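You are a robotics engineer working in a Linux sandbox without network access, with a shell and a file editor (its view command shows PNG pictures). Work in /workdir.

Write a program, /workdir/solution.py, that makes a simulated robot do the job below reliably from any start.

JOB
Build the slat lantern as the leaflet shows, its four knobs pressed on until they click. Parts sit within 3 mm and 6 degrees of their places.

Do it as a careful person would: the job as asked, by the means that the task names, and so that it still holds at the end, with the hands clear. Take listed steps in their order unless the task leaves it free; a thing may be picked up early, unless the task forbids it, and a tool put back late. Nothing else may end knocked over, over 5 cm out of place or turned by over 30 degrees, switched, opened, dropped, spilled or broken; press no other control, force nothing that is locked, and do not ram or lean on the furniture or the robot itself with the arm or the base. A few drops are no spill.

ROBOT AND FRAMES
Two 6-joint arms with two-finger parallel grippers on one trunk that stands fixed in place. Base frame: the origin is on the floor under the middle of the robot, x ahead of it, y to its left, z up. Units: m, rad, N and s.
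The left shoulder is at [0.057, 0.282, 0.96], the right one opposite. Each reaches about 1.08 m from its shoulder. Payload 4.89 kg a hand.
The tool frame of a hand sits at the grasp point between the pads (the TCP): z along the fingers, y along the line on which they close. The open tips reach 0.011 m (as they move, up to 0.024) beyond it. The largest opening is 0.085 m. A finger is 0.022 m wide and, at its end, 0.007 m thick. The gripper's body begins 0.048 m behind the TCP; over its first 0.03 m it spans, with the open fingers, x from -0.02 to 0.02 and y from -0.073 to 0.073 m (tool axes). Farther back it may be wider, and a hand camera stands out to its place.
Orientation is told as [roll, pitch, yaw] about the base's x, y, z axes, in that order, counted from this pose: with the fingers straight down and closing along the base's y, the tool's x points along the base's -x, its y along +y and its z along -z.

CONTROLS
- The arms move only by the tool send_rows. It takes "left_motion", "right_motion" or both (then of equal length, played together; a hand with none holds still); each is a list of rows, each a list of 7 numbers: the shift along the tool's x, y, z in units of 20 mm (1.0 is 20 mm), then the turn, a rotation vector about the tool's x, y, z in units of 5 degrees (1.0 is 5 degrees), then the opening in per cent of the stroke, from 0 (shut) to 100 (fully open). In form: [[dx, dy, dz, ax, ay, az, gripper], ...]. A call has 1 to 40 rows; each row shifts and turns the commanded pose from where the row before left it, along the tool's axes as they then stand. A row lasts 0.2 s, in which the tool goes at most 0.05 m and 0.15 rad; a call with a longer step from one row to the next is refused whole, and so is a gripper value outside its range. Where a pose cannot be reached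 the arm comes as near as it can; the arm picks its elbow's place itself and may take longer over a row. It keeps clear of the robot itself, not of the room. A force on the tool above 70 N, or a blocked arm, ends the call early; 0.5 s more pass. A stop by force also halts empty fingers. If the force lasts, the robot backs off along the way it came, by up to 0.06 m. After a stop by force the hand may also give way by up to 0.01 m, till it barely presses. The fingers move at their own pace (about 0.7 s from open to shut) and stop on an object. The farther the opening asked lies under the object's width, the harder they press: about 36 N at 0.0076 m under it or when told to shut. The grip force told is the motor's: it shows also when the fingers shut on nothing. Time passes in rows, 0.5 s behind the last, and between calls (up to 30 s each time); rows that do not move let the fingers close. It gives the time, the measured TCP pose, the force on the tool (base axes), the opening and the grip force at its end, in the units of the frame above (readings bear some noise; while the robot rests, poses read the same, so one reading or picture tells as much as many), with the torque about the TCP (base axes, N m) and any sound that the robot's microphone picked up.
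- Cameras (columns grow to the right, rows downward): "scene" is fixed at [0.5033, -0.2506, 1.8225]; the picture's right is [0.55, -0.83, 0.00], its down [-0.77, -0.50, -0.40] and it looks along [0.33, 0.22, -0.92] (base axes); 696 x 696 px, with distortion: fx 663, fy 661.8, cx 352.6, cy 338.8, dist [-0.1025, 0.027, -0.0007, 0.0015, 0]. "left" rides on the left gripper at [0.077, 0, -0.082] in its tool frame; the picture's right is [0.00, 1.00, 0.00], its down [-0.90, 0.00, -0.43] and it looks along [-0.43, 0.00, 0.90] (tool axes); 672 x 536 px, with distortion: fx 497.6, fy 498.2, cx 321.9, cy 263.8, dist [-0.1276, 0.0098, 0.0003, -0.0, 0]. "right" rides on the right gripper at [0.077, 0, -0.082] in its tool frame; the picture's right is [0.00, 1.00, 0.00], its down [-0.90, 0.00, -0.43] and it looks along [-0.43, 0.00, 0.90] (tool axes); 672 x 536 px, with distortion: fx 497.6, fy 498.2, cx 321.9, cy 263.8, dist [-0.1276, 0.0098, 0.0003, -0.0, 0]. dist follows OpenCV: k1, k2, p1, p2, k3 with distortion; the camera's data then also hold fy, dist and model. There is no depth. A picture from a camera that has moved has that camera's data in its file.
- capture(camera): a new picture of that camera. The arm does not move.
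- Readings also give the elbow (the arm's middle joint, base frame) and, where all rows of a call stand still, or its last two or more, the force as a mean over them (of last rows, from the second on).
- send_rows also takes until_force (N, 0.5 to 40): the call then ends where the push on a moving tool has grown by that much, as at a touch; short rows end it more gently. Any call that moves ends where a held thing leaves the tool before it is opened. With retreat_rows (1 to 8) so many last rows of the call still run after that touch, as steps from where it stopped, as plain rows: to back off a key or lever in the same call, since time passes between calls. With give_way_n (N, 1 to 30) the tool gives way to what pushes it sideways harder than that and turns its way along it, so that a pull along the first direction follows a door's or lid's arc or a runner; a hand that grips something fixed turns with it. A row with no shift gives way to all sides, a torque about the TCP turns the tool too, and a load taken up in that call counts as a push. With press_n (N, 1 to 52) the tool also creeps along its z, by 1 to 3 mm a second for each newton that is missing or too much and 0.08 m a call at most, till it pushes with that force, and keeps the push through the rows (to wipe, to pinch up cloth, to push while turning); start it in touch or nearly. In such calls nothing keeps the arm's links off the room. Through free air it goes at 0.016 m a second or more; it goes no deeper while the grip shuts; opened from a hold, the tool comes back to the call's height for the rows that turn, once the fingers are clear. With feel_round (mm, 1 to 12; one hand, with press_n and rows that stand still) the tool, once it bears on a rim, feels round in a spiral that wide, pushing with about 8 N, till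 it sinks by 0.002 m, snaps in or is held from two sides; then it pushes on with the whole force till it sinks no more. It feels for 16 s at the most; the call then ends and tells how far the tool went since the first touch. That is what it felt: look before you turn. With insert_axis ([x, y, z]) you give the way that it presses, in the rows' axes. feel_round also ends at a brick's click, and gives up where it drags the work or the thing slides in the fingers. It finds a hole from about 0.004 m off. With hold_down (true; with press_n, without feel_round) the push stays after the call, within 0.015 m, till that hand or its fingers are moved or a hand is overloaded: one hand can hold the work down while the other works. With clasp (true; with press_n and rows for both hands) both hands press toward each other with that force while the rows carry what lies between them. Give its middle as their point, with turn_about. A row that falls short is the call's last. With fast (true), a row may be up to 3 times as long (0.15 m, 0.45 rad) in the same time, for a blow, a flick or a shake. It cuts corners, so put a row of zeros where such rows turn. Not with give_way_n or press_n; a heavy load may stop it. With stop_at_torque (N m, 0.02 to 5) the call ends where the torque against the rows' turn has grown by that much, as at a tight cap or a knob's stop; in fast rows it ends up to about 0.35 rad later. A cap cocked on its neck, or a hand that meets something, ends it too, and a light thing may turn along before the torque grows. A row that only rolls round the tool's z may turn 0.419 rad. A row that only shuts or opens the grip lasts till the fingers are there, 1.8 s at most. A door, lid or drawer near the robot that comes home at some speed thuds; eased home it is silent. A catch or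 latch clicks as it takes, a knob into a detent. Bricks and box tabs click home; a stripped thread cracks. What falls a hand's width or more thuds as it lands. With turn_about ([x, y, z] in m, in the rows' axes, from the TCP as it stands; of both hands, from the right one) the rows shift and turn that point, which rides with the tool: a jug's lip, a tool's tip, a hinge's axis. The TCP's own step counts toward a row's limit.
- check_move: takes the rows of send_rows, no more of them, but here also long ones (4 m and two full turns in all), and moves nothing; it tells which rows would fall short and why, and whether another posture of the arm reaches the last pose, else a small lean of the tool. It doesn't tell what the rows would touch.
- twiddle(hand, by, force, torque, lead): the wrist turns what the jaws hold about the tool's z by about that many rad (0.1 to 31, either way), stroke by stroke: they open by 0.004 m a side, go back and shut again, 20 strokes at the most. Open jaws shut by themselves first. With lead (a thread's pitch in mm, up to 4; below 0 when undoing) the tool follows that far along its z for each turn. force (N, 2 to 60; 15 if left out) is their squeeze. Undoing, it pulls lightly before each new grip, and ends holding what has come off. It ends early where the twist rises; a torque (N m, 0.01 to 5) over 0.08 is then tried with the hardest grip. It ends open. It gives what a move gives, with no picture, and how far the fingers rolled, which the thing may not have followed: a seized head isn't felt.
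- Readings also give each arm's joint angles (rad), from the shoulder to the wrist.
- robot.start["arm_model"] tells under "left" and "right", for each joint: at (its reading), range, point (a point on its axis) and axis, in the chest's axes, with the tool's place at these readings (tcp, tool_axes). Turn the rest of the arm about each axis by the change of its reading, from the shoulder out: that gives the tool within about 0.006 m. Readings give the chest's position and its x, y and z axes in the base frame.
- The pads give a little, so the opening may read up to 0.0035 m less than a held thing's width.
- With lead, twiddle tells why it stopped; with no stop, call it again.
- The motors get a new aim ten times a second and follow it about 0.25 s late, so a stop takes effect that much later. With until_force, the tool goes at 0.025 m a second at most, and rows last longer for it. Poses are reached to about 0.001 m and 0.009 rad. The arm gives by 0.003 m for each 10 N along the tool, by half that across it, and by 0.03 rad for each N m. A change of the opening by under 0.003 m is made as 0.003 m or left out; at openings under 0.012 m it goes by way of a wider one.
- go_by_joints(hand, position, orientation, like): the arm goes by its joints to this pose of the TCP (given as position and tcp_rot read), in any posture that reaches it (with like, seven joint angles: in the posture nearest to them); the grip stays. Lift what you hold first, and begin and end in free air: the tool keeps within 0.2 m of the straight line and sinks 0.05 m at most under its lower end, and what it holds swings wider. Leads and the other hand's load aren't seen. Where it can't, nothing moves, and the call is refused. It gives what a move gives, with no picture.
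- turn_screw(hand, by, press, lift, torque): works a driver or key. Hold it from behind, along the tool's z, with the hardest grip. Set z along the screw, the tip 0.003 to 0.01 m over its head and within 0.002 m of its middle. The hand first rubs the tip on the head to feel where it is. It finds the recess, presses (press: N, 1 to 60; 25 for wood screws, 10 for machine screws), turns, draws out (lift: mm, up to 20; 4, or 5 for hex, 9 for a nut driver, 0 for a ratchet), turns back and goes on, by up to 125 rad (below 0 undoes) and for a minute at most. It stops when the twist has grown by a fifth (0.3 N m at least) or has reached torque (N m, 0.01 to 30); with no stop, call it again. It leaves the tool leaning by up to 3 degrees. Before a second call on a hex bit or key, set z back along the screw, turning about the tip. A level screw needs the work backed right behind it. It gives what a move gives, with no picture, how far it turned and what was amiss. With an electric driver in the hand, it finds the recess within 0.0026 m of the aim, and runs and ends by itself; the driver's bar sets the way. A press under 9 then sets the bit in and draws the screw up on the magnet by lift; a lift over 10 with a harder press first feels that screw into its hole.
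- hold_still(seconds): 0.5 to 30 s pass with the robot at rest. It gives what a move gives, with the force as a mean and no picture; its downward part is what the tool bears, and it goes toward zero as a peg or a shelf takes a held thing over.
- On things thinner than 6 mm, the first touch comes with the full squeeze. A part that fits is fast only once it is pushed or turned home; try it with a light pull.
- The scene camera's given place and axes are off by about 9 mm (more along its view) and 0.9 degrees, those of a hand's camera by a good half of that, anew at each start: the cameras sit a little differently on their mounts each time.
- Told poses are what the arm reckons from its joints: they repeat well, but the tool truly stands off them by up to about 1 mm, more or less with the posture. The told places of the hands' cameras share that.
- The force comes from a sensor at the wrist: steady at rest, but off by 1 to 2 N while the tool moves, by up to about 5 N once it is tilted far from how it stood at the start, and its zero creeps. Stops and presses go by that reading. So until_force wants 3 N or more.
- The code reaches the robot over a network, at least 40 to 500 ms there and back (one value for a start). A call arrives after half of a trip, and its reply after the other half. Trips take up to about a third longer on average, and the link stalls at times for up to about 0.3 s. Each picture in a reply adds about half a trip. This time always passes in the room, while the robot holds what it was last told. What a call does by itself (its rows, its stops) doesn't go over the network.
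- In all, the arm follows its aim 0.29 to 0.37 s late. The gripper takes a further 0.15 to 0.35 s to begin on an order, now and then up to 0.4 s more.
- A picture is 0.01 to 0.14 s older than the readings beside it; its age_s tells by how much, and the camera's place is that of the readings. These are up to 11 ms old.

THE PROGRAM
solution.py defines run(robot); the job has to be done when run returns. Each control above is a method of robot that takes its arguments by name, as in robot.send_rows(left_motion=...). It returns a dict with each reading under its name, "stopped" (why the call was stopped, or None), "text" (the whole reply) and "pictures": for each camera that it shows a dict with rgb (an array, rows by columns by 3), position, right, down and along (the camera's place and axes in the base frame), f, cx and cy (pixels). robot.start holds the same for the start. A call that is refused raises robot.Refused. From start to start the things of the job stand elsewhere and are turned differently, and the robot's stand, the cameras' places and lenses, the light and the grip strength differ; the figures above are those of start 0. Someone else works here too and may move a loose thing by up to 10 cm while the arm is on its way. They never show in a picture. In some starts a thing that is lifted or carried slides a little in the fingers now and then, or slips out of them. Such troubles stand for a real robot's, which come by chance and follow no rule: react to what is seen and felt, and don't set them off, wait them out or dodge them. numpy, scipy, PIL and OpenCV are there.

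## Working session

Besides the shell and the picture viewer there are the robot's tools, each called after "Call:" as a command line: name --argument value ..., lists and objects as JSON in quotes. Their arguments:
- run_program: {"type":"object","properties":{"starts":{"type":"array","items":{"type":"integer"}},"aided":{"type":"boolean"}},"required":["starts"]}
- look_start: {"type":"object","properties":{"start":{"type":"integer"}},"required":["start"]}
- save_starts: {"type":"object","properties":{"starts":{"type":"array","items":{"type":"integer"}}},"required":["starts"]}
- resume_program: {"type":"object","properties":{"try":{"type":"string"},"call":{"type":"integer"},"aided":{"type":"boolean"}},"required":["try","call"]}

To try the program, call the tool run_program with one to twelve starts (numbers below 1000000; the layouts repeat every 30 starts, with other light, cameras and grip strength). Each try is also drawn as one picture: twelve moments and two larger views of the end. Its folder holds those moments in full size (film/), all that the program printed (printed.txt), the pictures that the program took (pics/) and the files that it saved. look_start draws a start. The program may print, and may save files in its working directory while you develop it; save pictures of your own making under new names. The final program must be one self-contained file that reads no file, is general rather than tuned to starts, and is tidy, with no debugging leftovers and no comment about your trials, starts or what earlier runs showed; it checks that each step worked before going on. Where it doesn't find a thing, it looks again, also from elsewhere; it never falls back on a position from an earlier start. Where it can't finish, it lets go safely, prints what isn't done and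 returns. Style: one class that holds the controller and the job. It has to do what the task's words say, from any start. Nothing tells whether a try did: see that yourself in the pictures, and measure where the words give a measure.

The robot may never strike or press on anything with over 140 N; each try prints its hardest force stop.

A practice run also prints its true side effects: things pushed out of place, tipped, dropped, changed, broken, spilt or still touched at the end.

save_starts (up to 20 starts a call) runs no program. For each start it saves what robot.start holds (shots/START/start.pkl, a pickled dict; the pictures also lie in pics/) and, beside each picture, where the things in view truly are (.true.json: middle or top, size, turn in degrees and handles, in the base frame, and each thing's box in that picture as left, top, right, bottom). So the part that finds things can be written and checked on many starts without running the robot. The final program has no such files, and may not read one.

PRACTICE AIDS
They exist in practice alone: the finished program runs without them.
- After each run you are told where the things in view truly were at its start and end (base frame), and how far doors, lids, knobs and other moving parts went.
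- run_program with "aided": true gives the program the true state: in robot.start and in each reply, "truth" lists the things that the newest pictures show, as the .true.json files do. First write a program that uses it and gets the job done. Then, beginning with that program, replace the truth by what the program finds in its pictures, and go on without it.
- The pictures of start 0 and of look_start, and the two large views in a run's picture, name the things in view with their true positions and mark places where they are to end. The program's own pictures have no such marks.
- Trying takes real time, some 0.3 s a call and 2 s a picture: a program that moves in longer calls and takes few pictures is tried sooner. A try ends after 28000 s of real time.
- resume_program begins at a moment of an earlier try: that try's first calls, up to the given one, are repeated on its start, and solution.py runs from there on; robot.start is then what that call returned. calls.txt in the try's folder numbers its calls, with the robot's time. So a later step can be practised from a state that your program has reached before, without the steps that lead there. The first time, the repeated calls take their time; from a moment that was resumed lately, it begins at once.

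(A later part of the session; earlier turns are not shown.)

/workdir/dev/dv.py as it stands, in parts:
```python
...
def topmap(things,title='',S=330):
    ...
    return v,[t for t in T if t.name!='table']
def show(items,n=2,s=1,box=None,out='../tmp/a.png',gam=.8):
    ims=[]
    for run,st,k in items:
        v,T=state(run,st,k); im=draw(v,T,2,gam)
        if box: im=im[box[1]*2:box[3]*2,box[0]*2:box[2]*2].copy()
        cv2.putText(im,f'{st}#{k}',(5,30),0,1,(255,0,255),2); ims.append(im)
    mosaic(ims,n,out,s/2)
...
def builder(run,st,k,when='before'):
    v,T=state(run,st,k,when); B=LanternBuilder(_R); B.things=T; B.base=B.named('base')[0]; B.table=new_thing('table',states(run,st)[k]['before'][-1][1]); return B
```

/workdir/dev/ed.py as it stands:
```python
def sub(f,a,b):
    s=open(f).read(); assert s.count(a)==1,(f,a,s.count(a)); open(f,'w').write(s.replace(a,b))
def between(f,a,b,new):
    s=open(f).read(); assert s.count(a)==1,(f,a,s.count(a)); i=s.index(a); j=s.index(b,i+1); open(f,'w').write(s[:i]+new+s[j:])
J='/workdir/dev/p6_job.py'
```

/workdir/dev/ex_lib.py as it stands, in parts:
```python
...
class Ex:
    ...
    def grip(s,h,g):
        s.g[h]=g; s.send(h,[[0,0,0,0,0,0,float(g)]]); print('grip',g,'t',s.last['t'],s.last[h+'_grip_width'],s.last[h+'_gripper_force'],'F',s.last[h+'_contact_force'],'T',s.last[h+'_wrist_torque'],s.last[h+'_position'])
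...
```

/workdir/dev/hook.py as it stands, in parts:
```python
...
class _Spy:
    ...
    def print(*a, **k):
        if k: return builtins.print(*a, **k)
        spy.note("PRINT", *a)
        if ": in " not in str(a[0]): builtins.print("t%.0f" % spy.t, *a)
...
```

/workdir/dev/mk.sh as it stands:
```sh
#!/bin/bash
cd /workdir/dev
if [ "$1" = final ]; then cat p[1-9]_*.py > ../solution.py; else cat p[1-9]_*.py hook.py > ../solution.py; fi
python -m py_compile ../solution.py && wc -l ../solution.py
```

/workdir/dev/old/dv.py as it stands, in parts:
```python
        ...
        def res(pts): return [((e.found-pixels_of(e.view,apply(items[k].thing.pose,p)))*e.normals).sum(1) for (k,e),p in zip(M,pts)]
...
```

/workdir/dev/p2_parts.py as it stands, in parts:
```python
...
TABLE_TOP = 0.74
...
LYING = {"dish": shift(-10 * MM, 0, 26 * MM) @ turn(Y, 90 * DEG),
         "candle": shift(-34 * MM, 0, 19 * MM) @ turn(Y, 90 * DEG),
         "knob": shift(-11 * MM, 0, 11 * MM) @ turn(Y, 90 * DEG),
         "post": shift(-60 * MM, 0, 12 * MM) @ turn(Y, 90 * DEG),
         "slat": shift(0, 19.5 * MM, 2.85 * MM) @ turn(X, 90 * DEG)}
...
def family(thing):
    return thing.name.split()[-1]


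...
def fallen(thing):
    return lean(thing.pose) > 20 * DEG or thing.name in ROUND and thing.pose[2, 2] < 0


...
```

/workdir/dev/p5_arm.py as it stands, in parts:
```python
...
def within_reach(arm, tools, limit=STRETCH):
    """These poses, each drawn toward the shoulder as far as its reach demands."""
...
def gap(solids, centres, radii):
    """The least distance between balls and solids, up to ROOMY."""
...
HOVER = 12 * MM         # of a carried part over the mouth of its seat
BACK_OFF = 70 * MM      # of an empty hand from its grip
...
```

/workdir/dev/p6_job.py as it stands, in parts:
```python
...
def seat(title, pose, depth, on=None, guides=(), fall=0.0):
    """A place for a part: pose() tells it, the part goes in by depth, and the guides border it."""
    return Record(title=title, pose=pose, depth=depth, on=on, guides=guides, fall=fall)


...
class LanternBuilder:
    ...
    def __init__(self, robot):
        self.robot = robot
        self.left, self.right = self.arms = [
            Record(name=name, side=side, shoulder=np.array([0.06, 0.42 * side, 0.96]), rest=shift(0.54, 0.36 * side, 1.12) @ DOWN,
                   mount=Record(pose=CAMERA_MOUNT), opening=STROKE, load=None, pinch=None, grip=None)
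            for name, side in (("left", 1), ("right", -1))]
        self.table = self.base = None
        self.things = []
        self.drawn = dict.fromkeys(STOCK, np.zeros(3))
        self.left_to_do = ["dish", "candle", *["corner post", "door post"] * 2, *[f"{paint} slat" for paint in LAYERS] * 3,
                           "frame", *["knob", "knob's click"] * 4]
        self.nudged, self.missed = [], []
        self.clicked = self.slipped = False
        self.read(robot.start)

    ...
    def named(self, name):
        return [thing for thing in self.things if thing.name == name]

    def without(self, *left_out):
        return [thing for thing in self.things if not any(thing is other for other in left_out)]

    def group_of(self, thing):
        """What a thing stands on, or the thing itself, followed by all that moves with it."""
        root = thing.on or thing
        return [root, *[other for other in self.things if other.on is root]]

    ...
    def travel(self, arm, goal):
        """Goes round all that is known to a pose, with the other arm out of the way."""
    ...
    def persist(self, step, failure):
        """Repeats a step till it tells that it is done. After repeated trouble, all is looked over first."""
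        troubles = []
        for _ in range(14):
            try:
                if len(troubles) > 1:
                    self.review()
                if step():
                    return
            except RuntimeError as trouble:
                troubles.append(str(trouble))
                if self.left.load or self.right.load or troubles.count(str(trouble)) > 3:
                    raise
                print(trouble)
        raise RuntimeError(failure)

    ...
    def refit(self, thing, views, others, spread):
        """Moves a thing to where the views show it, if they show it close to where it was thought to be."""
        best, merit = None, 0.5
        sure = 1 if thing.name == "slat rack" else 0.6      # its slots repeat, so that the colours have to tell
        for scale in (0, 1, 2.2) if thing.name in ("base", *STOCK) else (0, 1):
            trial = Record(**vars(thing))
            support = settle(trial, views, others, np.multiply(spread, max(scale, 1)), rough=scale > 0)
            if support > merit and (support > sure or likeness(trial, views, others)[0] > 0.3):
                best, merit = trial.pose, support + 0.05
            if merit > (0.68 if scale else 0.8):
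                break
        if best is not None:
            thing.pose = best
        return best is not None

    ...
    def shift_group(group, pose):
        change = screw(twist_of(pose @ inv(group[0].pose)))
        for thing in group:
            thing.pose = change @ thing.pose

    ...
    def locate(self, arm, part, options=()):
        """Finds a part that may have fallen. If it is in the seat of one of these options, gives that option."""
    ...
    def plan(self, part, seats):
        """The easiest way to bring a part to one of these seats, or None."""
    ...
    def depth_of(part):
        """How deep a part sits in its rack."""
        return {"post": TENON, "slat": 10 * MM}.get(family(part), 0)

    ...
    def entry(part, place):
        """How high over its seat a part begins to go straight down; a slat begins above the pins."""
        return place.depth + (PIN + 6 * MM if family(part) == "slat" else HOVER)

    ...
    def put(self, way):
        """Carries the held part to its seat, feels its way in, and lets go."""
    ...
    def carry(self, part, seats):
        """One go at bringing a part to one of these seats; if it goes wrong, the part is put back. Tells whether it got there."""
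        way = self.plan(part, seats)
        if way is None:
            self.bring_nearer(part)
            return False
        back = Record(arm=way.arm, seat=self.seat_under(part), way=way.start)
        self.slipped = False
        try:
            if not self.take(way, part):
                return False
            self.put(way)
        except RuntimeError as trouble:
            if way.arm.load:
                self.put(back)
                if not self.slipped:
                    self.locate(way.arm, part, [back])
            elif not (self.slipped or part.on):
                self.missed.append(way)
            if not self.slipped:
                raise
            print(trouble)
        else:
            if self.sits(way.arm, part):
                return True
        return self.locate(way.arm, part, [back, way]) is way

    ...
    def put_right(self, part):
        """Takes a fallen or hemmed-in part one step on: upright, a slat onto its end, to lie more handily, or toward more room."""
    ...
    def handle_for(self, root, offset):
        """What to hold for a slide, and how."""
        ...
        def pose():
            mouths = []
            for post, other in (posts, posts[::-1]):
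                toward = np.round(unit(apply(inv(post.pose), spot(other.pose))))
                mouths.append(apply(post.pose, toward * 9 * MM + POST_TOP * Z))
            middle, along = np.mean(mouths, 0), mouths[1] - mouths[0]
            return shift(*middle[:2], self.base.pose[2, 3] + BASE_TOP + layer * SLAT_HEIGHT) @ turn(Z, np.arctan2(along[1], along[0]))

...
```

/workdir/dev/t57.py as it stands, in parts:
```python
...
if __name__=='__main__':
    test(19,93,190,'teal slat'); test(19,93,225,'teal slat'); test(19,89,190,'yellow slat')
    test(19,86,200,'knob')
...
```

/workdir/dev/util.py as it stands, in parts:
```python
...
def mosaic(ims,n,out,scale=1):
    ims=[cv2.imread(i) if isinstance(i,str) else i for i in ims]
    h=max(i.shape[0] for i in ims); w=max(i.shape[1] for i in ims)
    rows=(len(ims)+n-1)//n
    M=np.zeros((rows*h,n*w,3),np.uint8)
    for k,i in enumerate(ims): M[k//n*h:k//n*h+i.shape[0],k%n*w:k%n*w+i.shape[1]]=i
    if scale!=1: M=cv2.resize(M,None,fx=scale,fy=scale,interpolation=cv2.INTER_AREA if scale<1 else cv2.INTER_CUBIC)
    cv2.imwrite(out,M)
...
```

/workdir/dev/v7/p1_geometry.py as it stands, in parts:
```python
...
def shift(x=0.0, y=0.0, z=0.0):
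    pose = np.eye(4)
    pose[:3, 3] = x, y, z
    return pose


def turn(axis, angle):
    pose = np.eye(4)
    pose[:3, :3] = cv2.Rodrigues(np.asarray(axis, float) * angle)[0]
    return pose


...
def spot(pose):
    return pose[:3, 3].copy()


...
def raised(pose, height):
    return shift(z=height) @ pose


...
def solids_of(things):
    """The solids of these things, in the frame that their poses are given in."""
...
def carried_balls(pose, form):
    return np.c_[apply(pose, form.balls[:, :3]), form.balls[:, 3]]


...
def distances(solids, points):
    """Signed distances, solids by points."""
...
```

View /workdir/tmp/a.png

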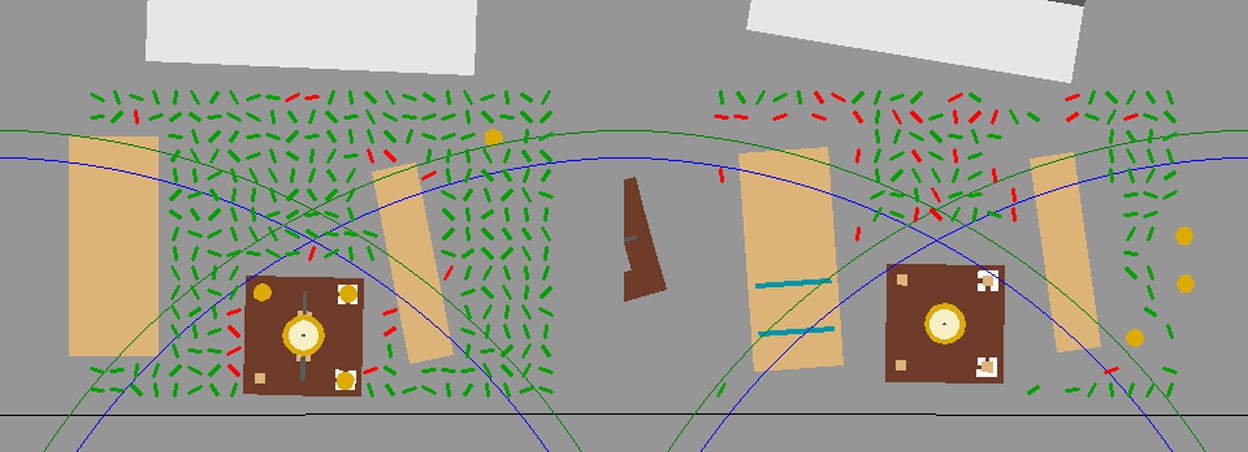

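```bash
cd /workdir/dev; cat > t60.py <<'EOF'
from dv import *
# random fallen parts, ideal nudges: t60.py seed N
rng=np.random.default_rng(int(sys.argv[1])); res=[]
CASES=[('teal slat',19,93,225),('yellow slat',19,89,190),('knob',19,86,200),('knob',19,95,192),('corner post',19,88,45),('candle',19,91,36),('yellow slat',19,86,98)]
ims=[]
for i in range(int(sys.argv[2])):
    name,run,st,k=CASES[i%len(CASES)]; B=builder(run,st,k)
    part=sorted([t for t in B.things if t.name==name and not t.on],key=lambda t:not fallen(t))[0]; known=B.without(part); fam=family(part)
    while 1:
        side=1 if fam=='slat' else -1
        p=spot(B.base.pose)*(1,1,0)+(rng.normal(.05,.09),side*rng.normal(.08,.1),TABLE_TOP)
        rack=B.named('slat rack')[0]
        if fam in('slat','knob') and distances(solids_of([rack]),p[None]+.005*Z).min()<-.002: p[2]+=.0158
        part.pose=shift(*p)@turn(Z,rng.uniform(0,7))@LYING[fam]; b=carried_balls(part.pose,part.shape)
        if gap(solids_of(known),b[:,:3],b[:,3])>-.0006 and b[:,0].min()>B.table.pose[0,3] and p[0]<1.03: break
    im=topmap([B.table]+B.things,'',S=400); log=[]
    def carry(p,seats):
        w=B.plan(p,seats); log.append('c' if p is part else 'N'); arm=w.arm
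        a,b=p.pose@w.start@w.grip.pose,raised(w.seat.pose()@w.way@w.grip.pose,B.entry(p,w.seat))
        arm.opening=w.grip.opening; arm.width=arm.opening; arm.tool=arm.rest; B.travel(arm,within_reach(arm,[a@shift(z=-BACK_OFF)])[0])
        arm.load,arm.grip,arm.width,arm.tool=p,w.grip.pose,w.grip.width,raised(a,B.depth_of(p)+HOVER)
        try: B.travel(arm,b)
        finally: arm.load=None; arm.tool=arm.rest
        p.pose=w.seat.pose()@w.way; p.on=w.seat.on; return True
    def send(arm,tools,**k): arm.tool=tools[-1]
    def nudge(m): log.append('d' if m.drawn else 'p'); B.nudged.append(m); part.pose=shift(*m.offset)@part.pose
    def slide(r,o,keep=()):
        log.append('S'); B.handle_for(r,o); B.shift_group(B.group_of(r),shift(*o)@r.pose)
        if part.pose[2,3]>.757 and fam=='slat': part.pose=shift(*o)@part.pose
    B.carry,B.nudge,B.slide,B.send=carry,nudge,slide,send; B.review=B.locate=B.read_grooves=lambda *a:0
    for a in B.arms: a.tool=a.rest
    for j in range(9):
        if not fallen(part): break
        try: B.put_right(part)
        except RuntimeError as e: log.append('['+str(e)[-18:]+']'); break
    res.append(fam[0]+':'+''.join(log)+('' if not fallen(part) else '!FAIL'))
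    if fallen(part): im=im[60:,130:390].copy(); cv2.putText(im,str(i),(4,16),0,.55,(0,0,0),2); ims.append(im)
print(*res)
if ims: mosaic(ims,5,'../tmp/a.png',1.1)
EOF
export OMP_NUM_THREADS=1; (python mock.py > ../tmp/mock.out 2>&1 &) ; timeout 560 python t60.py 1 63; tail -3 ../tmp/mock.out | cut -c1-300; ./mk.sh && python res.py 19:86:685:knob 19:95:730:knob
```

```text
9: 853s cpu 13s [base -49 29] ccL40 cpR10 [post -79 -30] dpR10 [post 79 30] [slat -39 19] [slat 39 -19] kkR10 kkR10 
10: 790s cpu 13s [base -59 29] ccR20 [slat -29 19] [slat 29 -19] kkR10 kkR20 kkR20 
11: 874s cpu 15s [base -69 -50] kkL0* cpR10 [post -69 -20] dpR10 [post 69 20] [slat -69 9] [slat 69 -9] kkR10 kkR30 kkR10 
2220 ../solution.pyTraceback (most recent call last):
  File "/workdir/dev/t60.py", line 8, in <module>
    part=sorted([t for t in B.things if t.name==name and not t.on],key=lambda t:not fallen(t))[0]; known=B.without(part); fam=family(part)
         ~~~~~~~~~~~~~~~~~~~~~~~~~~~~~~~~~~~~~~~~~~~~~~~~~~~~~~~~~~~~~~~~~~~~~~~~~~~~~~~~~~~~~^^^
IndexError: list index out of range
```

Call:
resume_program --try "019_start86" --call 685

```text
start 86: the program ran to its end; ended at 1187 s after 76 calls; force stops 0; side effects: none; picture: runs/025_start86/film.png
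truly, at the start (base frame, m): lantern base middle [0.842, 0.1, 0.754], turned 178.0 degrees; candle dish middle [0.694, 0.137, 0.75], turned 66.0 degrees; pillar candle middle [0.78, -0.036, 0.775], turned 13.0 degrees; corner post middle [0.834, -0.122, 0.83], turned -79.0 degrees; corner post middle [0.712, -0.147, 0.83], turned 11.0 degrees; door post middle [0.895, -0.11, 0.83], turned -79.0 degrees; door post middle [0.773, -0.135, 0.83], turned 101.0 degrees; red slat middle [0.825, 0.255, 0.765], turned -90.0 degrees; red slat middle [0.701, 0.255, 0.765], turned -90.0 degrees; red slat middle [0.918, 0.255, 0.765], turned -90.0 degrees; yellow slat middle [0.763, 0.255, 0.765], turned -90.0 degrees; yellow slat middle [0.949, 0.255, 0.765], turned -90.0 degrees; yellow slat middle [0.856, 0.255, 0.765], turned -90.0 degrees; teal slat middle [0.732, 0.255, 0.765], turned -90.0 degrees; teal slat middle [0.887, 0.255, 0.765], turned -90.0 degrees; teal slat middle [0.794, 0.255, 0.765], turned -90.0 degrees
truly, at the end (base frame, m): lantern base middle [0.71, 0.011, 0.754], turned 178.0 degrees; candle dish middle [0.711, 0.011, 0.773], turned 58.0 degrees; pillar candle middle [0.711, 0.011, 0.803], turned 26.0 degrees; corner post middle [0.654, -0.042, 0.832], turned -2.0 degrees; corner post middle [0.764, -0.045, 0.832], turned 88.0 degrees; door post middle [0.767, 0.065, 0.832], turned -92.0 degrees; door post middle [0.657, 0.068, 0.832], turned -92.0 degrees; red slat middle [0.709, -0.044, 0.787], turned -1.0 degrees; red slat middle [0.655, 0.013, 0.787], turned -91.0 degrees; red slat middle [0.765, 0.01, 0.787], turned -92.0 degrees; yellow slat middle [0.765, 0.01, 0.826], turned -91.0 degrees; yellow slat middle [0.709, -0.044, 0.826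], turned -2.0 degrees; teal slat middle [0.709, -0.044, 0.865], turned -1.0 degrees; lantern top middle [0.71, 0.012, 0.917], turned -1.0 degrees; post knob middle [0.764, -0.045, 0.912], turned 20.0 degrees; post knob middle [0.769, 0.459, 0.752], turned -150.0 degrees
t0 looking for the knob
t1182 UPRIGHT knob [769. 460. 740.]
t1187 The lantern is built.
end t1187 calls 76 pics 22 cpu 30
```

```bash
cd /workdir/dev; export OMP_NUM_THREADS=1; sed -i 's/if t.name==name and not t.on\],key=lambda t:not fallen(t))\[0\]; known/if t.name==name and t.on is not B.base],key=lambda t:(bool(t.on),not fallen(t)))[0]; part.on=None; known/' t60.py; grep -ci "error\|stopped\|not done" ../tmp/mock.out; wc -l ../tmp/mock.out; tail -2 ../tmp/mock.out | cut -c1-200; (timeout 570 python t60.py 2 49 > ../tmp/b.out 2>&1 &); timeout 570 python t60.py 1 56; cat ../tmp/b.out
```

```text
0
30 ../tmp/mock.out
28: 832s cpu 10s [base -69 49] ccR30 dpR10 [slat -89 39] ysL10 [slat 89 -39] 
29: 808s cpu 9s [base -109 9] kkL0* ddR10 cpR10 dpR10 ysL10 
s:dcc s:ccc k:Sc k:cc p:cc c:c s:ccc s:ccc s:cc k:cc k:cc p:dc c:c s:ccc s:ccc s:ccc k:cc k:cc p:cc c:Sc s:dccc s:cc s:cc k:cc k:c p:cc c:c s:ccc s:cc s:ccc k:Sc k:cc p:cc c:c s:ccc s:dcc s:ccc k:cc k:cc p:c c:c s:ccc s:ccc s:cc k:c k:cc p:c c:cc s:ccc s:cc s:cc k:cc k:cc p:c c:c s:ccc
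s:cc s:ccc k:Sc k:c[rm has no free way]!FAIL p:c c:c s:ccc s:cc s:dccc k:c k:cc p:c c:c s:cc s:ccc s:cc k:cc k:cc p:c c:cc s:ccc s:ccc s:dccc k:cc k:p[ can't be taken up]!FAIL p:c c:cc s:dccc s:cc s:cc k:c k:cc p:c c:cc s:ccc s:cc s:cc k:cc k:cc p:cc c:c s:ccc s:cc s:ccc k:cc k:c p:cc c:c s:ccc
```

View /workdir/tmp/a.png

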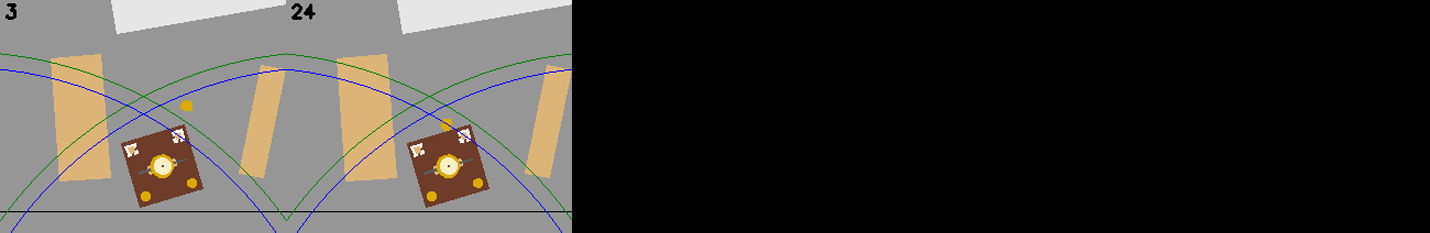

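```bash
cd /workdir/dev; export OMP_NUM_THREADS=1; sed 's/except RuntimeError as e: log/except RuntimeError as e: print(e,ps(part.pose),[(ps(a.tool)) for a in B.arms],dbg); log/; s/^        arm.opening=w.grip.opening; arm.width/        dbg[:]=[arm.name,ps(a),ps(b),a[:3,2],b[:3,2],posture(arm,np.array([a,b])).roll]\n&/; s/^ims=\[\]/ims=[];dbg=[]/' t60.py > t61.py; python t61.py 2 4
```

```text
the left arm has no free way [ 850.  -109.6  751. ] yaw 86.7 lean 90.0 ['[ 540.  360. 1120.] yaw 180.0 lean 0.0', '[ 540. -360. 1120.] yaw 180.0 lean 0.0'] ['left', '[851.5 -82.7 764.7] yaw 86.7 lean 50.0', '[683.5 292.1 779. ] yaw 180.0 lean 40.0', array([-0.04, -0.76, -0.64]), array([-0.64,  0.  , -0.77]), array([1.32, 0.01])]
s:cc s:ccc k:Sc k:c[rm has no free way]!FAIL
```

```bash
cd /workdir/dev; cat > e18.py <<'EOF'
from ed import *
between(J,'''            if way.arm.load:
                self.put(back)
                if not self.slipped:''','            print(trouble)\n        else:','''            held = way.arm.load
            if held:
                self.put(back)
            if not self.slipped:
                if held:
                    self.locate(way.arm, part, [back])
                if not part.on:
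                    self.missed.append(way)
                raise
''')
EOF
python e18.py; ./mk.sh && cat scen2.py >> ../solution.py; python -m py_compile ../solution.py; grep -n "def carry" -A30 p6_job.py
```

```text
2221 ../solution.py
518:    def carry(self, part, seats):
519-        """One go at bringing a part to one of these seats; if it goes wrong, the part is put back. Tells whether it got there."""
520-        way = self.plan(part, seats)
521-        if way is None:
522-            self.bring_nearer(part)
523-            return False
524-        back = Record(arm=way.arm, seat=self.seat_under(part), way=way.start)
525-        self.slipped = False
526-        try:
527-            if not self.take(way, part):
528-                return False
529-            self.put(way)
530-        except RuntimeError as trouble:
531-            held = way.arm.load
532-            if held:
533-                self.put(back)
534-            if not self.slipped:
535-                if held:
536-                    self.locate(way.arm, part, [back])
537-                if not part.on:
538-                    self.missed.append(way)
539-                raise
540-            print(trouble)
541-        else:
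542-            if self.sits(way.arm, part):
543-                return True
544-        return self.locate(way.arm, part, [back, way]) is way
545-
546-    def seat_under(self, part):
547-        """The place where a part stands, as a seat."""
548-        support = part.on or Record(pose=UPRIGHT)
```

Call:
run_program --starts '[97,98,99,100,101,102,103,109]'

```text
start 97: the program ran to its end; ended at 1341 s after 718 calls; force stops 0; side effects: none; picture: runs/026_start97/film.png
truly, at the start (base frame, m): lantern base middle [0.888, -0.135, 0.754], turned -175.0 degrees; candle dish middle [0.723, -0.388, 0.75], turned -78.0 degrees; pillar candle middle [0.835, -0.563, 0.775], turned -30.0 degrees; corner post middle [0.858, -0.276, 0.83], turned -80.0 degrees; corner post middle [0.736, -0.298, 0.83], turned 10.0 degrees; door post middle [0.919, -0.265, 0.83], turned -80.0 degrees; door post middle [0.797, -0.287, 0.83], turned 100.0 degrees; red slat middle [0.8, 0.048, 0.765], turned -92.0 degrees; red slat middle [0.676, 0.052, 0.765], turned -92.0 degrees; red slat middle [0.893, 0.045, 0.765], turned -92.0 degrees; yellow slat middle [0.738, 0.05, 0.765], turned -92.0 degrees; yellow slat middle [0.924, 0.044, 0.765], turned -92.0 degrees; yellow slat middle [0.831, 0.047, 0.765], turned -92.0 degrees; teal slat middle [0.707, 0.051, 0.765], turned -92.0 degrees; teal slat middle [0.862, 0.046, 0.765], turned -92.0 degrees; teal slat middle [0.769, 0.049, 0.765], turned -92.0 degrees
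truly, at the end (base frame, m): lantern base middle [0.7, -0.105, 0.754], turned -175.0 degrees; candle dish middle [0.699, -0.105, 0.773], turned -29.0 degrees; pillar candle middle [0.698, -0.104, 0.803], turned 17.0 degrees; corner post middle [0.75, -0.046, 0.832], turned -175.0 degrees; corner post middle [0.759, -0.158, 0.832], turned 95.0 degrees; door post middle [0.64, -0.055, 0.832], turned 4.0 degrees; door post middle [0.649, -0.165, 0.832], turned 5.0 degrees; red slat middle [0.755, -0.101, 0.787], turned -86.0 degrees; red slat middle [0.705, -0.161, 0.788], turned 4.0 degrees; red slat middle [0.695, -0.051, 0.787], turned 5.0 degrees; yellow slat middle [0.704, -0.161, 0.826], turned -177.0 degrees; yellow slat middle [0.695, -0.051, 0.826], turned 5.0 degrees; yellow slat middle [0.755, -0.103, 0.826], turned -86.0 degrees; teal slat middle [0.705, -0.162, 0.865], turned 2.0 degrees; teal slat middle [0.695, -0.051, 0.865], turned 5.0 degrees; teal slat middle [0.755, -0.105, 0.865], turned 94.0 degrees
t164 DROP candle row 21/28 [700.0, -105.0, 990.0]
t177 the candle has slipped out of the fingers
t177 looking for the candle
t204 DROP corner post row 4/18 [741.0, -265.0, 931.0]
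t213 the corner post has slipped out of the fingers
t213 looking for the corner post
t520 the red slat has slipped out of the fingers
t520 looking for the red slat
t1062 DROP frame row 12/22 [766.0, 52.0, 1011.0]
t1073 the frame has slipped out of the fingers
t1073 looking for the frame
t1114 the frame is not to be found
t1124 looking for the frame
t1158 the frame is not to be found
t1179 the frame can't be taken up
t1224 the frame can't be taken up
t1268 the frame can't be taken up
t1311 CRASH ['persist', '<lambda>', 'carry', 'bring_nearer', 'put_right', 'free']
t1311 Stopped: the frame can't be taken up
t1341 Not done: frame, knob, knob's click, knob, knob's click, knob, knob's click, knob, knob's click
end t1341 calls 718 pics 198 cpu 180

start 98: the program ran to its end; ended at 1117 s after 635 calls; force stops 0; side effects: none; picture: runs/026_start98/film.png
truly, at the start (base frame, m): lantern base middle [0.81, 0.088, 0.754], turned 84.0 degrees; candle dish middle [0.998, 0.066, 0.75], turned -98.0 degrees; pillar candle middle [0.651, -0.118, 0.775], turned 171.0 degrees; corner post middle [0.865, -0.097, 0.83], turned -82.0 degrees; corner post middle [0.742, -0.115, 0.83], turned 8.0 degrees; door post middle [0.926, -0.088, 0.83], turned -82.0 degrees; door post middle [0.803, -0.106, 0.83], turned 98.0 degrees; red slat middle [0.788, 0.247, 0.765], turned -89.0 degrees; red slat middle [0.664, 0.245, 0.765], turned -89.0 degrees; red slat middle [0.881, 0.249, 0.765], turned -89.0 degrees; yellow slat middle [0.726, 0.246, 0.765], turned -89.0 degrees; yellow slat middle [0.912, 0.249, 0.765], turned -89.0 degrees; yellow slat middle [0.819, 0.248, 0.765], turned -89.0 degrees; teal slat middle [0.695, 0.246, 0.765], turned -89.0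 degrees; teal slat middle [0.85, 0.248, 0.765], turned -89.0 degrees; teal slat middle [0.757, 0.247, 0.765], turned -89.0 degrees
truly, at the end (base frame, m): lantern base middle [0.705, 0.029, 0.754], turned 84.0 degrees; candle dish middle [0.705, 0.03, 0.773], turned -103.0 degrees; pillar candle middle [0.705, 0.03, 0.803], turned 179.0 degrees; corner post middle [0.644, -0.02, 0.832], turned -6.0 degrees; corner post middle [0.754, -0.031, 0.832], turned 83.0 degrees; door post middle [0.657, 0.09, 0.832], turned -96.0 degrees; red slat middle [0.699, -0.025, 0.787], turned -6.0 degrees; red slat middle [0.65, 0.034, 0.787], turned -96.0 degrees; red slat middle [0.76, 0.023, 0.787], turned -96.0 degrees; yellow slat middle [0.76, 0.023, 0.826], turned -96.0 degrees; yellow slat middle [0.699, -0.025, 0.826], turned -6.0 degrees; teal slat middle [0.759, 0.023, 0.865], turned -96.0 degrees; teal slat middle [0.699, -0.026, 0.865], turned -6.0 degrees; lantern top middle [0.705, 0.029, 0.917], turned 174.0 degrees; post knob middle [0.644, -0.02, 0.912], turned -28.0 degrees; post knob middle [0.766, 0.078, 0.912], turned 45.0 degrees
t86 DROP dish row 13/16 [698.0, 32.0, 807.0]
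t98 the dish has slipped out of the fingers
t98 looking for the dish
t776 looking for the frame
t1117 The lantern is built.
end t1117 calls 635 pics 159 cpu 52

start 99: the program ran to its end; ended at 932 s after 540 calls; force stops 0; side effects: none; picture: runs/026_start99/film.png
truly, at the start (base frame, m): lantern base middle [0.776, -0.038, 0.754], turned 140.0 degrees; candle dish middle [0.752, -0.287, 0.75], turned 88.0 degrees; pillar candle middle [0.984, -0.03, 0.775], turned 145.0 degrees; corner post middle [0.926, -0.193, 0.83], turned -92.0 degrees; corner post middle [0.802, -0.189, 0.83], turned -2.0 degrees; door post middle [0.988, -0.195, 0.83], turned -92.0 degrees; door post middle [0.864, -0.191, 0.83], turned 88.0 degrees; red slat middle [0.823, 0.162, 0.765], turned -92.0 degrees; red slat middle [0.699, 0.166, 0.765], turned -92.0 degrees; red slat middle [0.916, 0.158, 0.765], turned -92.0 degrees; yellow slat middle [0.761, 0.164, 0.765], turned -92.0 degrees; yellow slat middle [0.947, 0.157, 0.765], turned -92.0 degrees; yellow slat middle [0.854, 0.161, 0.765], turned -92.0 degrees; teal slat middle [0.73, 0.165, 0.765], turned -92.0 degrees; teal slat middle [0.885, 0.16, 0.765], turned -92.0 degrees; teal slat middle [0.792, 0.163, 0.765], turned -92.0 degrees
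truly, at the end (base frame, m): lantern base middle [0.717, -0.02, 0.754], turned 142.0 degrees; candle dish middle [0.717, -0.019, 0.773], turned 111.0 degrees; pillar candle middle [0.717, -0.02, 0.803], turned 122.0 degrees; corner post middle [0.708, 0.057, 0.832], turned -128.0 degrees; corner post middle [0.795, -0.01, 0.832], turned 142.0 degrees; door post middle [0.64, -0.03, 0.832], turned 51.0 degrees; door post middle [0.727, -0.098, 0.832], turned 52.0 degrees; red slat middle [0.751, 0.024, 0.787], turned -38.0 degrees; red slat middle [0.761, -0.054, 0.787], turned -128.0 degrees; red slat middle [0.673, 0.014, 0.787], turned 52.0 degrees; yellow slat middle [0.721, 0.172, 0.765], turned -92.0 degrees; yellow slat middle [0.675, 0.014, 0.826], turned 52.0 degrees; yellow slat middle [0.752, 0.023, 0.826], turned -38.0 degrees; teal slat middle [0.693, 0.173, 0.765], turned -92.0 degrees; teal slat middle [0.845, 0.167, 0.765], turned -92.0 degrees; teal slat middle [0.752, 0.17, 0.765], turned -92.0 degrees
t50 looking for the base
t118 DROP dish row 3/18 [752.0, -288.0, 858.0]
t128 the dish has slipped out of the fingers
t128 looking for the dish
t298 the corner post has slid in the fingers
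t298 looking for the corner post
t555 DROP red slat row 9/30 [701.0, 124.0, 993.0]
t565 the red slat has slipped out of the fingers
t565 looking for the red slat
t656 the red slat has slipped out of the fingers
t656 looking for the red slat
t738 looking for the slat rack
t747 looking for the teal slat
t875 the yellow slat is out of reach
t875 the yellow slat is out of reach
t892 looking for the teal slat
t907 the yellow slat is out of reach
t926 CRASH ['install', 'bring', 'persist', '<lambda>', 'carry', 'bring_nearer']
t926 Stopped: the yellow slat is out of reach
t932 Not done: teal slat, teal slat, yellow slat, teal slat, frame, knob, knob's click, knob, knob's click, knob, knob's click, knob, knob's click
end t932 calls 540 pics 157 cpu 72

start 100: the program ran to its end; ended at 414 s after 170 calls; force stops 0; side effects: lantern candle on the floor; picture: runs/026_start100/film.png
truly, at the start (base frame, m): lantern base middle [0.776, -0.046, 0.754], turned -118.0 degrees; candle dish middle [0.757, -0.377, 0.75], turned 68.0 degrees; pillar candle middle [0.986, -0.104, 0.775], turned -71.0 degrees; corner post middle [0.81, -0.215, 0.83], turned -90.0 degrees; corner post middle [0.686, -0.215, 0.83], turned 0.0 degrees; door post middle [0.872, -0.216, 0.83], turned -90.0 degrees; door post middle [0.748, -0.215, 0.83], turned 90.0 degrees; red slat middle [0.826, 0.186, 0.765], turned -89.0 degrees; red slat middle [0.702, 0.183, 0.765], turned -89.0 degrees; red slat middle [0.919, 0.188, 0.765], turned -89.0 degrees; yellow slat middle [0.764, 0.184, 0.765], turned -89.0 degrees; yellow slat middle [0.95, 0.188, 0.765], turned -89.0 degrees; yellow slat middle [0.857, 0.186, 0.765], turned -89.0 degrees; teal slat middle [0.733, 0.184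, 0.765], turned -89.0 degrees; teal slat middle [0.888, 0.187, 0.765], turned -89.0 degrees; teal slat middle [0.795, 0.185, 0.765], turned -89.0 degrees
truly, at the end (base frame, m): lantern base middle [0.717, -0.015, 0.754], turned -121.0 degrees; candle dish middle [0.716, -0.015, 0.773], turned 97.0 degrees; pillar candle middle [0.274, 0.112, 0.019], turned 43.0 degrees; corner post middle [0.81, -0.215, 0.83], turned -90.0 degrees; corner post middle [0.686, -0.215, 0.83], turned 0.0 degrees; door post middle [0.872, -0.216, 0.83], turned -90.0 degrees; door post middle [0.748, -0.215, 0.83], turned 90.0 degrees; red slat middle [0.826, 0.186, 0.765], turned -89.0 degrees; red slat middle [0.702, 0.183, 0.765], turned -89.0 degrees; red slat middle [0.919, 0.188, 0.765], turned -89.0 degrees; yellow slat middle [0.764, 0.184, 0.765], turned -89.0 degrees; yellow slat middle [0.95, 0.188, 0.765], turned -89.0 degrees; yellow slat middle [0.857, 0.186, 0.765], turned -89.0 degrees; teal slat middle [0.733, 0.184, 0.765], turned -89.0 degrees; teal slat middle [0.888, 0.187, 0.765], turned -89.0 degrees; teal slat middle [0.795, 0.185, 0.765], turned -89.0 degrees
t124 DROP candle row 11/17 [725.0, -21.0, 888.0]
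t136 the candle has slipped out of the fingers
t136 looking for the candle
t193 the candle is not to be found
t216 looking for the candle
t250 the candle is not to be found
t283 looking for the candle
t323 the candle is not to be found
t356 looking for the candle
t395 CRASH ['install', 'bring', 'persist', 'review', 'seek', 'locate']
t395 Stopped: the candle is not to be found
t414 Not done: candle, corner post, door post, corner post, door post, red slat, yellow slat, teal slat, red slat, yellow slat, teal slat, red slat, yellow slat, teal slat, frame, knob, knob's click, knob, knob's click, knob, knob's click, knob, knob's click
end t414 calls 170 pics 63 cpu 104

start 101: the program ran to its end; ended at 608 s after 319 calls; force stops 0; side effects: none; picture: runs/026_start101/film.png
truly, at the start (base frame, m): lantern base middle [0.775, 0.076, 0.754], turned -175.0 degrees; candle dish middle [0.79, -0.222, 0.75], turned -71.0 degrees; pillar candle middle [0.671, -0.198, 0.775], turned 33.0 degrees; corner post middle [0.89, -0.115, 0.83], turned -84.0 degrees; corner post middle [0.767, -0.127, 0.83], turned 6.0 degrees; door post middle [0.952, -0.109, 0.83], turned -84.0 degrees; door post middle [0.829, -0.121, 0.83], turned 96.0 degrees; red slat middle [0.878, 0.251, 0.765], turned -91.0 degrees; red slat middle [0.754, 0.252, 0.765], turned -91.0 degrees; red slat middle [0.971, 0.249, 0.765], turned -91.0 degrees; yellow slat middle [0.816, 0.251, 0.765], turned -91.0 degrees; yellow slat middle [1.002, 0.249, 0.765], turned -91.0 degrees; yellow slat middle [0.909, 0.25, 0.765], turned -91.0 degrees; teal slat middle [0.785, 0.252, 0.765], turned -91.0 degrees; teal slat middle [0.94, 0.25, 0.765], turned -91.0 degrees; teal slat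 middle [0.847, 0.251, 0.765], turned -91.0 degrees
truly, at the end (base frame, m): lantern base middle [0.706, 0.028, 0.754], turned -174.0 degrees; candle dish middle [0.705, 0.027, 0.773], turned -3.0 degrees; pillar candle middle [0.704, 0.027, 0.803], turned 40.0 degrees; corner post middle [0.662, -0.148, 0.752], turned -45.0 degrees; corner post middle [0.767, -0.021, 0.832], turned 96.0 degrees; door post middle [0.947, -0.157, 0.83], turned -73.0 degrees; door post middle [0.828, -0.192, 0.83], turned 96.0 degrees; red slat middle [0.878, 0.251, 0.765], turned -91.0 degrees; red slat middle [0.754, 0.252, 0.765], turned -91.0 degrees; red slat middle [0.971, 0.249, 0.765], turned -91.0 degrees; yellow slat middle [0.816, 0.251, 0.765], turned -91.0 degrees; yellow slat middle [1.002, 0.249, 0.765], turned -91.0 degrees; yellow slat middle [0.909, 0.25, 0.765], turned -91.0 degrees; teal slat middle [0.785, 0.252, 0.765], turned -91.0 degrees; teal slat middle [0.94, 0.25, 0.765], turned -91.0 degrees; teal slat middle [0.847, 0.251, 0.765], turned -91.0 degrees
t124 the dish has slipped out of the fingers
t124 looking for the dish
t295 DROP corner post row 14/27 [723.0, -59.0, 1076.0]
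t305 the corner post has slipped out of the fingers
t305 looking for the corner post
t339 looking for the corner post
t341 the left arm fell short
t374 looking for the post rack
t384 looking for the corner post
t421 the corner post is not to be found
t445 looking for the corner post
t481 the corner post is not to be found
t503 looking for the corner post
t540 the corner post is not to be found
t562 looking for the corner post
t598 CRASH ['install', 'bring', 'persist', 'review', 'seek', 'locate']
t598 Stopped: the corner post is not to be found
t608 Not done: door post, corner post, door post, red slat, yellow slat, teal slat, red slat, yellow slat, teal slat, red slat, yellow slat, teal slat, frame, knob, knob's click, knob, knob's click, knob, knob's click, knob, knob's click
end t608 calls 319 pics 103 cpu 114

start 102: the program ran to its end; ended at 1901 s after 928 calls; force stops 0; side effects: none; picture: runs/026_start102/film.png
truly, at the start (base frame, m): lantern base middle [0.743, -0.063, 0.754], turned 85.0 degrees; candle dish middle [0.922, -0.149, 0.75], turned 122.0 degrees; pillar candle middle [0.735, -0.568, 0.775], turned -63.0 degrees; corner post middle [0.858, -0.309, 0.83], turned -110.0 degrees; corner post middle [0.741, -0.267, 0.83], turned -20.0 degrees; door post middle [0.916, -0.331, 0.83], turned -110.0 degrees; door post middle [0.799, -0.288, 0.83], turned 70.0 degrees; red slat middle [0.782, 0.128, 0.765], turned -93.0 degrees; red slat middle [0.658, 0.134, 0.765], turned -93.0 degrees; red slat middle [0.875, 0.123, 0.765], turned -93.0 degrees; yellow slat middle [0.72, 0.131, 0.765], turned -93.0 degrees; yellow slat middle [0.906, 0.122, 0.765], turned -93.0 degrees; yellow slat middle [0.813, 0.126, 0.765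], turned -93.0 degrees; teal slat middle [0.689, 0.132, 0.765], turned -93.0 degrees; teal slat middle [0.844, 0.125, 0.765], turned -93.0 degrees; teal slat middle [0.751, 0.129, 0.765], turned -93.0 degrees
truly, at the end (base frame, m): lantern base middle [0.712, -0.041, 0.754], turned 85.0 degrees; candle dish middle [0.712, -0.041, 0.773], turned 132.0 degrees; pillar candle middle [0.712, -0.041, 0.803], turned -57.0 degrees; corner post middle [0.772, 0.009, 0.832], turned 175.0 degrees; corner post middle [0.763, -0.101, 0.832], turned 87.0 degrees; door post middle [0.662, 0.018, 0.832], turned -4.0 degrees; door post middle [0.653, -0.092, 0.832], turned -5.0 degrees; red slat middle [0.767, -0.046, 0.787], turned -95.0 degrees; red slat middle [0.708, -0.097, 0.787], turned -5.0 degrees; red slat middle [0.718, 0.013, 0.787], turned -4.0 degrees; yellow slat middle [0.708, -0.097, 0.826], turned 176.0 degrees; yellow slat middle [0.717, 0.014, 0.826], turned -4.0 degrees; yellow slat middle [0.767, -0.046, 0.826], turned -95.0 degrees; teal slat middle [0.708, -0.096, 0.865], turned -5.0 degrees; teal slat middle [0.716, 0.013, 0.865], turned -5.0 degrees; teal slat middle [0.767, -0.046, 0.865], turned -95.0 degrees
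t88 DROP dish row 3/15 [908.0, -144.0, 834.0]
t98 the dish has slipped out of the fingers
t98 looking for the dish
t183 DROP candle row 18/29 [713.0, -83.0, 1031.0]
t196 the candle has slipped out of the fingers
t196 looking for the candle
t253 looking for the candle
t334 looking for the candle
t595 DROP corner post row 8/24 [829.0, -223.0, 1025.0]
t605 the corner post has slipped out of the fingers
t605 looking for the corner post
t637 looking for the corner post
t748 DROP corner post row 13/25 [762.0, -56.0, 1076.0]
t760 the corner post has slipped out of the fingers
t760 looking for the corner post
t1008 DROP red slat row 11/16 [769.0, -37.0, 992.0]
t1020 the red slat has slipped out of the fingers
t1020 looking for the red slat
t1062 the fingers missed the red slat
t1278 DROP red slat row 2/23 [660.0, 142.0, 903.0]
t1288 the red slat has slipped out of the fingers
t1288 looking for the red slat
t1727 DROP knob row 15/24 [676.0, -63.0, 1004.0]
t1739 the knob has slipped out of the fingers
t1739 looking for the knob
t1749 the knob can't be taken up
t1749 the knob can't be taken up
t1800 looking for the knob
t1815 the knob can't be taken up
t1866 CRASH ['install', 'bring', 'persist', '<lambda>', 'put_right', 'free']
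t1866 Stopped: the knob can't be taken up
t1901 Not done: knob, knob's click, knob, knob's click, knob, knob's click, knob, knob's click
end t1901 calls 928 pics 258 cpu 357

start 103: the program ran to its end; ended at 1194 s after 762 calls; force stops 0; side effects: none; picture: runs/026_start103/film.png
truly, at the start (base frame, m): lantern base middle [0.809, -0.13, 0.754], turned -85.0 degrees; candle dish middle [0.86, -0.369, 0.75], turned 68.0 degrees; pillar candle middle [0.914, -0.457, 0.775], turned 134.0 degrees; corner post middle [0.851, -0.271, 0.83], turned -84.0 degrees; corner post middle [0.728, -0.283, 0.83], turned 6.0 degrees; door post middle [0.913, -0.264, 0.83], turned -84.0 degrees; door post middle [0.79, -0.277, 0.83], turned 96.0 degrees; red slat middle [0.797, 0.033, 0.765], turned -94.0 degrees; red slat middle [0.674, 0.04, 0.765], turned -94.0 degrees; red slat middle [0.89, 0.027, 0.765], turned -94.0 degrees; yellow slat middle [0.735, 0.037, 0.765], turned -94.0 degrees; yellow slat middle [0.921, 0.025, 0.765], turned -94.0 degrees; yellow slat middle [0.828, 0.031, 0.765], turned -94.0 degrees; teal slat middle [0.705, 0.038, 0.765], turned -94.0 degrees; teal slat middle [0.859, 0.029, 0.765], turned -94.0 degrees; teal slat middle [0.766, 0.035, 0.765], turned -94.0 degrees
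truly, at the end (base frame, m): lantern base middle [0.7, -0.124, 0.754], turned -85.0 degrees; candle dish middle [0.699, -0.124, 0.773], turned 88.0 degrees; pillar candle middle [0.7, -0.125, 0.803], turned 168.0 degrees; corner post middle [0.75, -0.064, 0.832], turned -175.0 degrees; corner post middle [0.76, -0.173, 0.832], turned 95.0 degrees; door post middle [0.64, -0.074, 0.832], turned 6.0 degrees; door post middle [0.65, -0.184, 0.832], turned 5.0 degrees; red slat middle [0.755, -0.118, 0.787], turned -85.0 degrees; red slat middle [0.705, -0.178, 0.787], turned 6.0 degrees; red slat middle [0.695, -0.069, 0.787], turned 6.0 degrees; yellow slat middle [0.705, -0.178, 0.826], turned -174.0 degrees; yellow slat middle [0.695, -0.069, 0.826], turned 5.0 degrees; yellow slat middle [0.755, -0.118, 0.826], turned -85.0 degrees; teal slat middle [0.705, -0.179, 0.865], turned 6.0 degrees; teal slat middle [0.695, -0.069, 0.865], turned 5.0 degrees; teal slat middle [0.755, -0.119, 0.865], turned -85.0 degrees
t618 DROP teal slat row 7/24 [813.0, 84.0, 991.0]
t627 the teal slat has slipped out of the fingers
t627 looking for the teal slat
t1057 DROP knob row 12/17 [650.0, -184.0, 979.0]
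t1068 the knob has slipped out of the fingers
t1068 looking for the knob
t1194 The lantern is built.
end t1194 calls 762 pics 187 cpu 56

start 109: the program ran to its end; ended at 429 s after 202 calls; force stops 0; side effects: lantern candle on the floor; picture: runs/026_start109/film.png
truly, at the start (base frame, m): lantern base middle [0.828, 0.036, 0.754], turned -73.0 degrees; candle dish middle [0.686, -0.316, 0.75], turned 164.0 degrees; pillar candle middle [0.867, -0.331, 0.775], turned 54.0 degrees; corner post middle [0.915, -0.142, 0.83], turned -94.0 degrees; corner post middle [0.791, -0.134, 0.83], turned -4.0 degrees; door post middle [0.977, -0.146, 0.83], turned -94.0 degrees; door post middle [0.853, -0.138, 0.83], turned 86.0 degrees; red slat middle [0.857, 0.213, 0.765], turned -89.0 degrees; red slat middle [0.734, 0.211, 0.765], turned -89.0 degrees; red slat middle [0.95, 0.215, 0.765], turned -89.0 degrees; yellow slat middle [0.796, 0.212, 0.765], turned -89.0 degrees; yellow slat middle [0.981, 0.216, 0.765], turned -89.0 degrees; yellow slat middle [0.888, 0.214, 0.765], turned -89.0 degrees; teal slat middle [0.765, 0.212, 0.765], turned -89.0 degrees; teal slat middle [0.919, 0.215, 0.765], turned -89.0 degrees; teal slat middle [0.827, 0.213, 0.765], turned -89.0 degrees
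truly, at the end (base frame, m): lantern base middle [0.726, 0.002, 0.754], turned -76.0 degrees; candle dish middle [0.726, 0.002, 0.773], turned -169.0 degrees; pillar candle middle [0.39, 0.343, 0.019], turned -78.0 degrees; corner post middle [0.915, -0.142, 0.83], turned -94.0 degrees; corner post middle [0.791, -0.134, 0.83], turned -4.0 degrees; door post middle [0.977, -0.146, 0.83], turned -94.0 degrees; door post middle [0.853, -0.138, 0.83], turned 86.0 degrees; red slat middle [0.857, 0.213, 0.765], turned -89.0 degrees; red slat middle [0.734, 0.211, 0.765], turned -89.0 degrees; red slat middle [0.95, 0.215, 0.765], turned -89.0 degrees; yellow slat middle [0.796, 0.212, 0.765], turned -89.0 degrees; yellow slat middle [0.981, 0.216, 0.765], turned -89.0 degrees; yellow slat middle [0.888, 0.214, 0.765], turned -89.0 degrees; teal slat middle [0.765, 0.212, 0.765], turned -89.0 degrees; teal slat middle [0.919, 0.215, 0.765], turned -89.0 degrees; teal slat middle [0.827, 0.213, 0.765], turned -89.0 degrees
t163 DROP candle row 13/26 [773.0, -107.0, 1031.0]
t175 the candle has slipped out of the fingers
t175 looking for the candle
t223 the candle is not to be found
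t244 looking for the candle
t277 the candle is not to be found
t308 looking for the candle
t345 the candle is not to be found
t375 looking for the candle
t412 CRASH ['install', 'bring', 'persist', 'review', 'seek', 'locate']
t412 Stopped: the candle is not to be found
t429 Not done: candle, corner post, door post, corner post, door post, red slat, yellow slat, teal slat, red slat, yellow slat, teal slat, red slat, yellow slat, teal slat, frame, knob, knob's click, knob, knob's click, knob, knob's click, knob, knob's click
end t429 calls 202 pics 70 cpu 106
```

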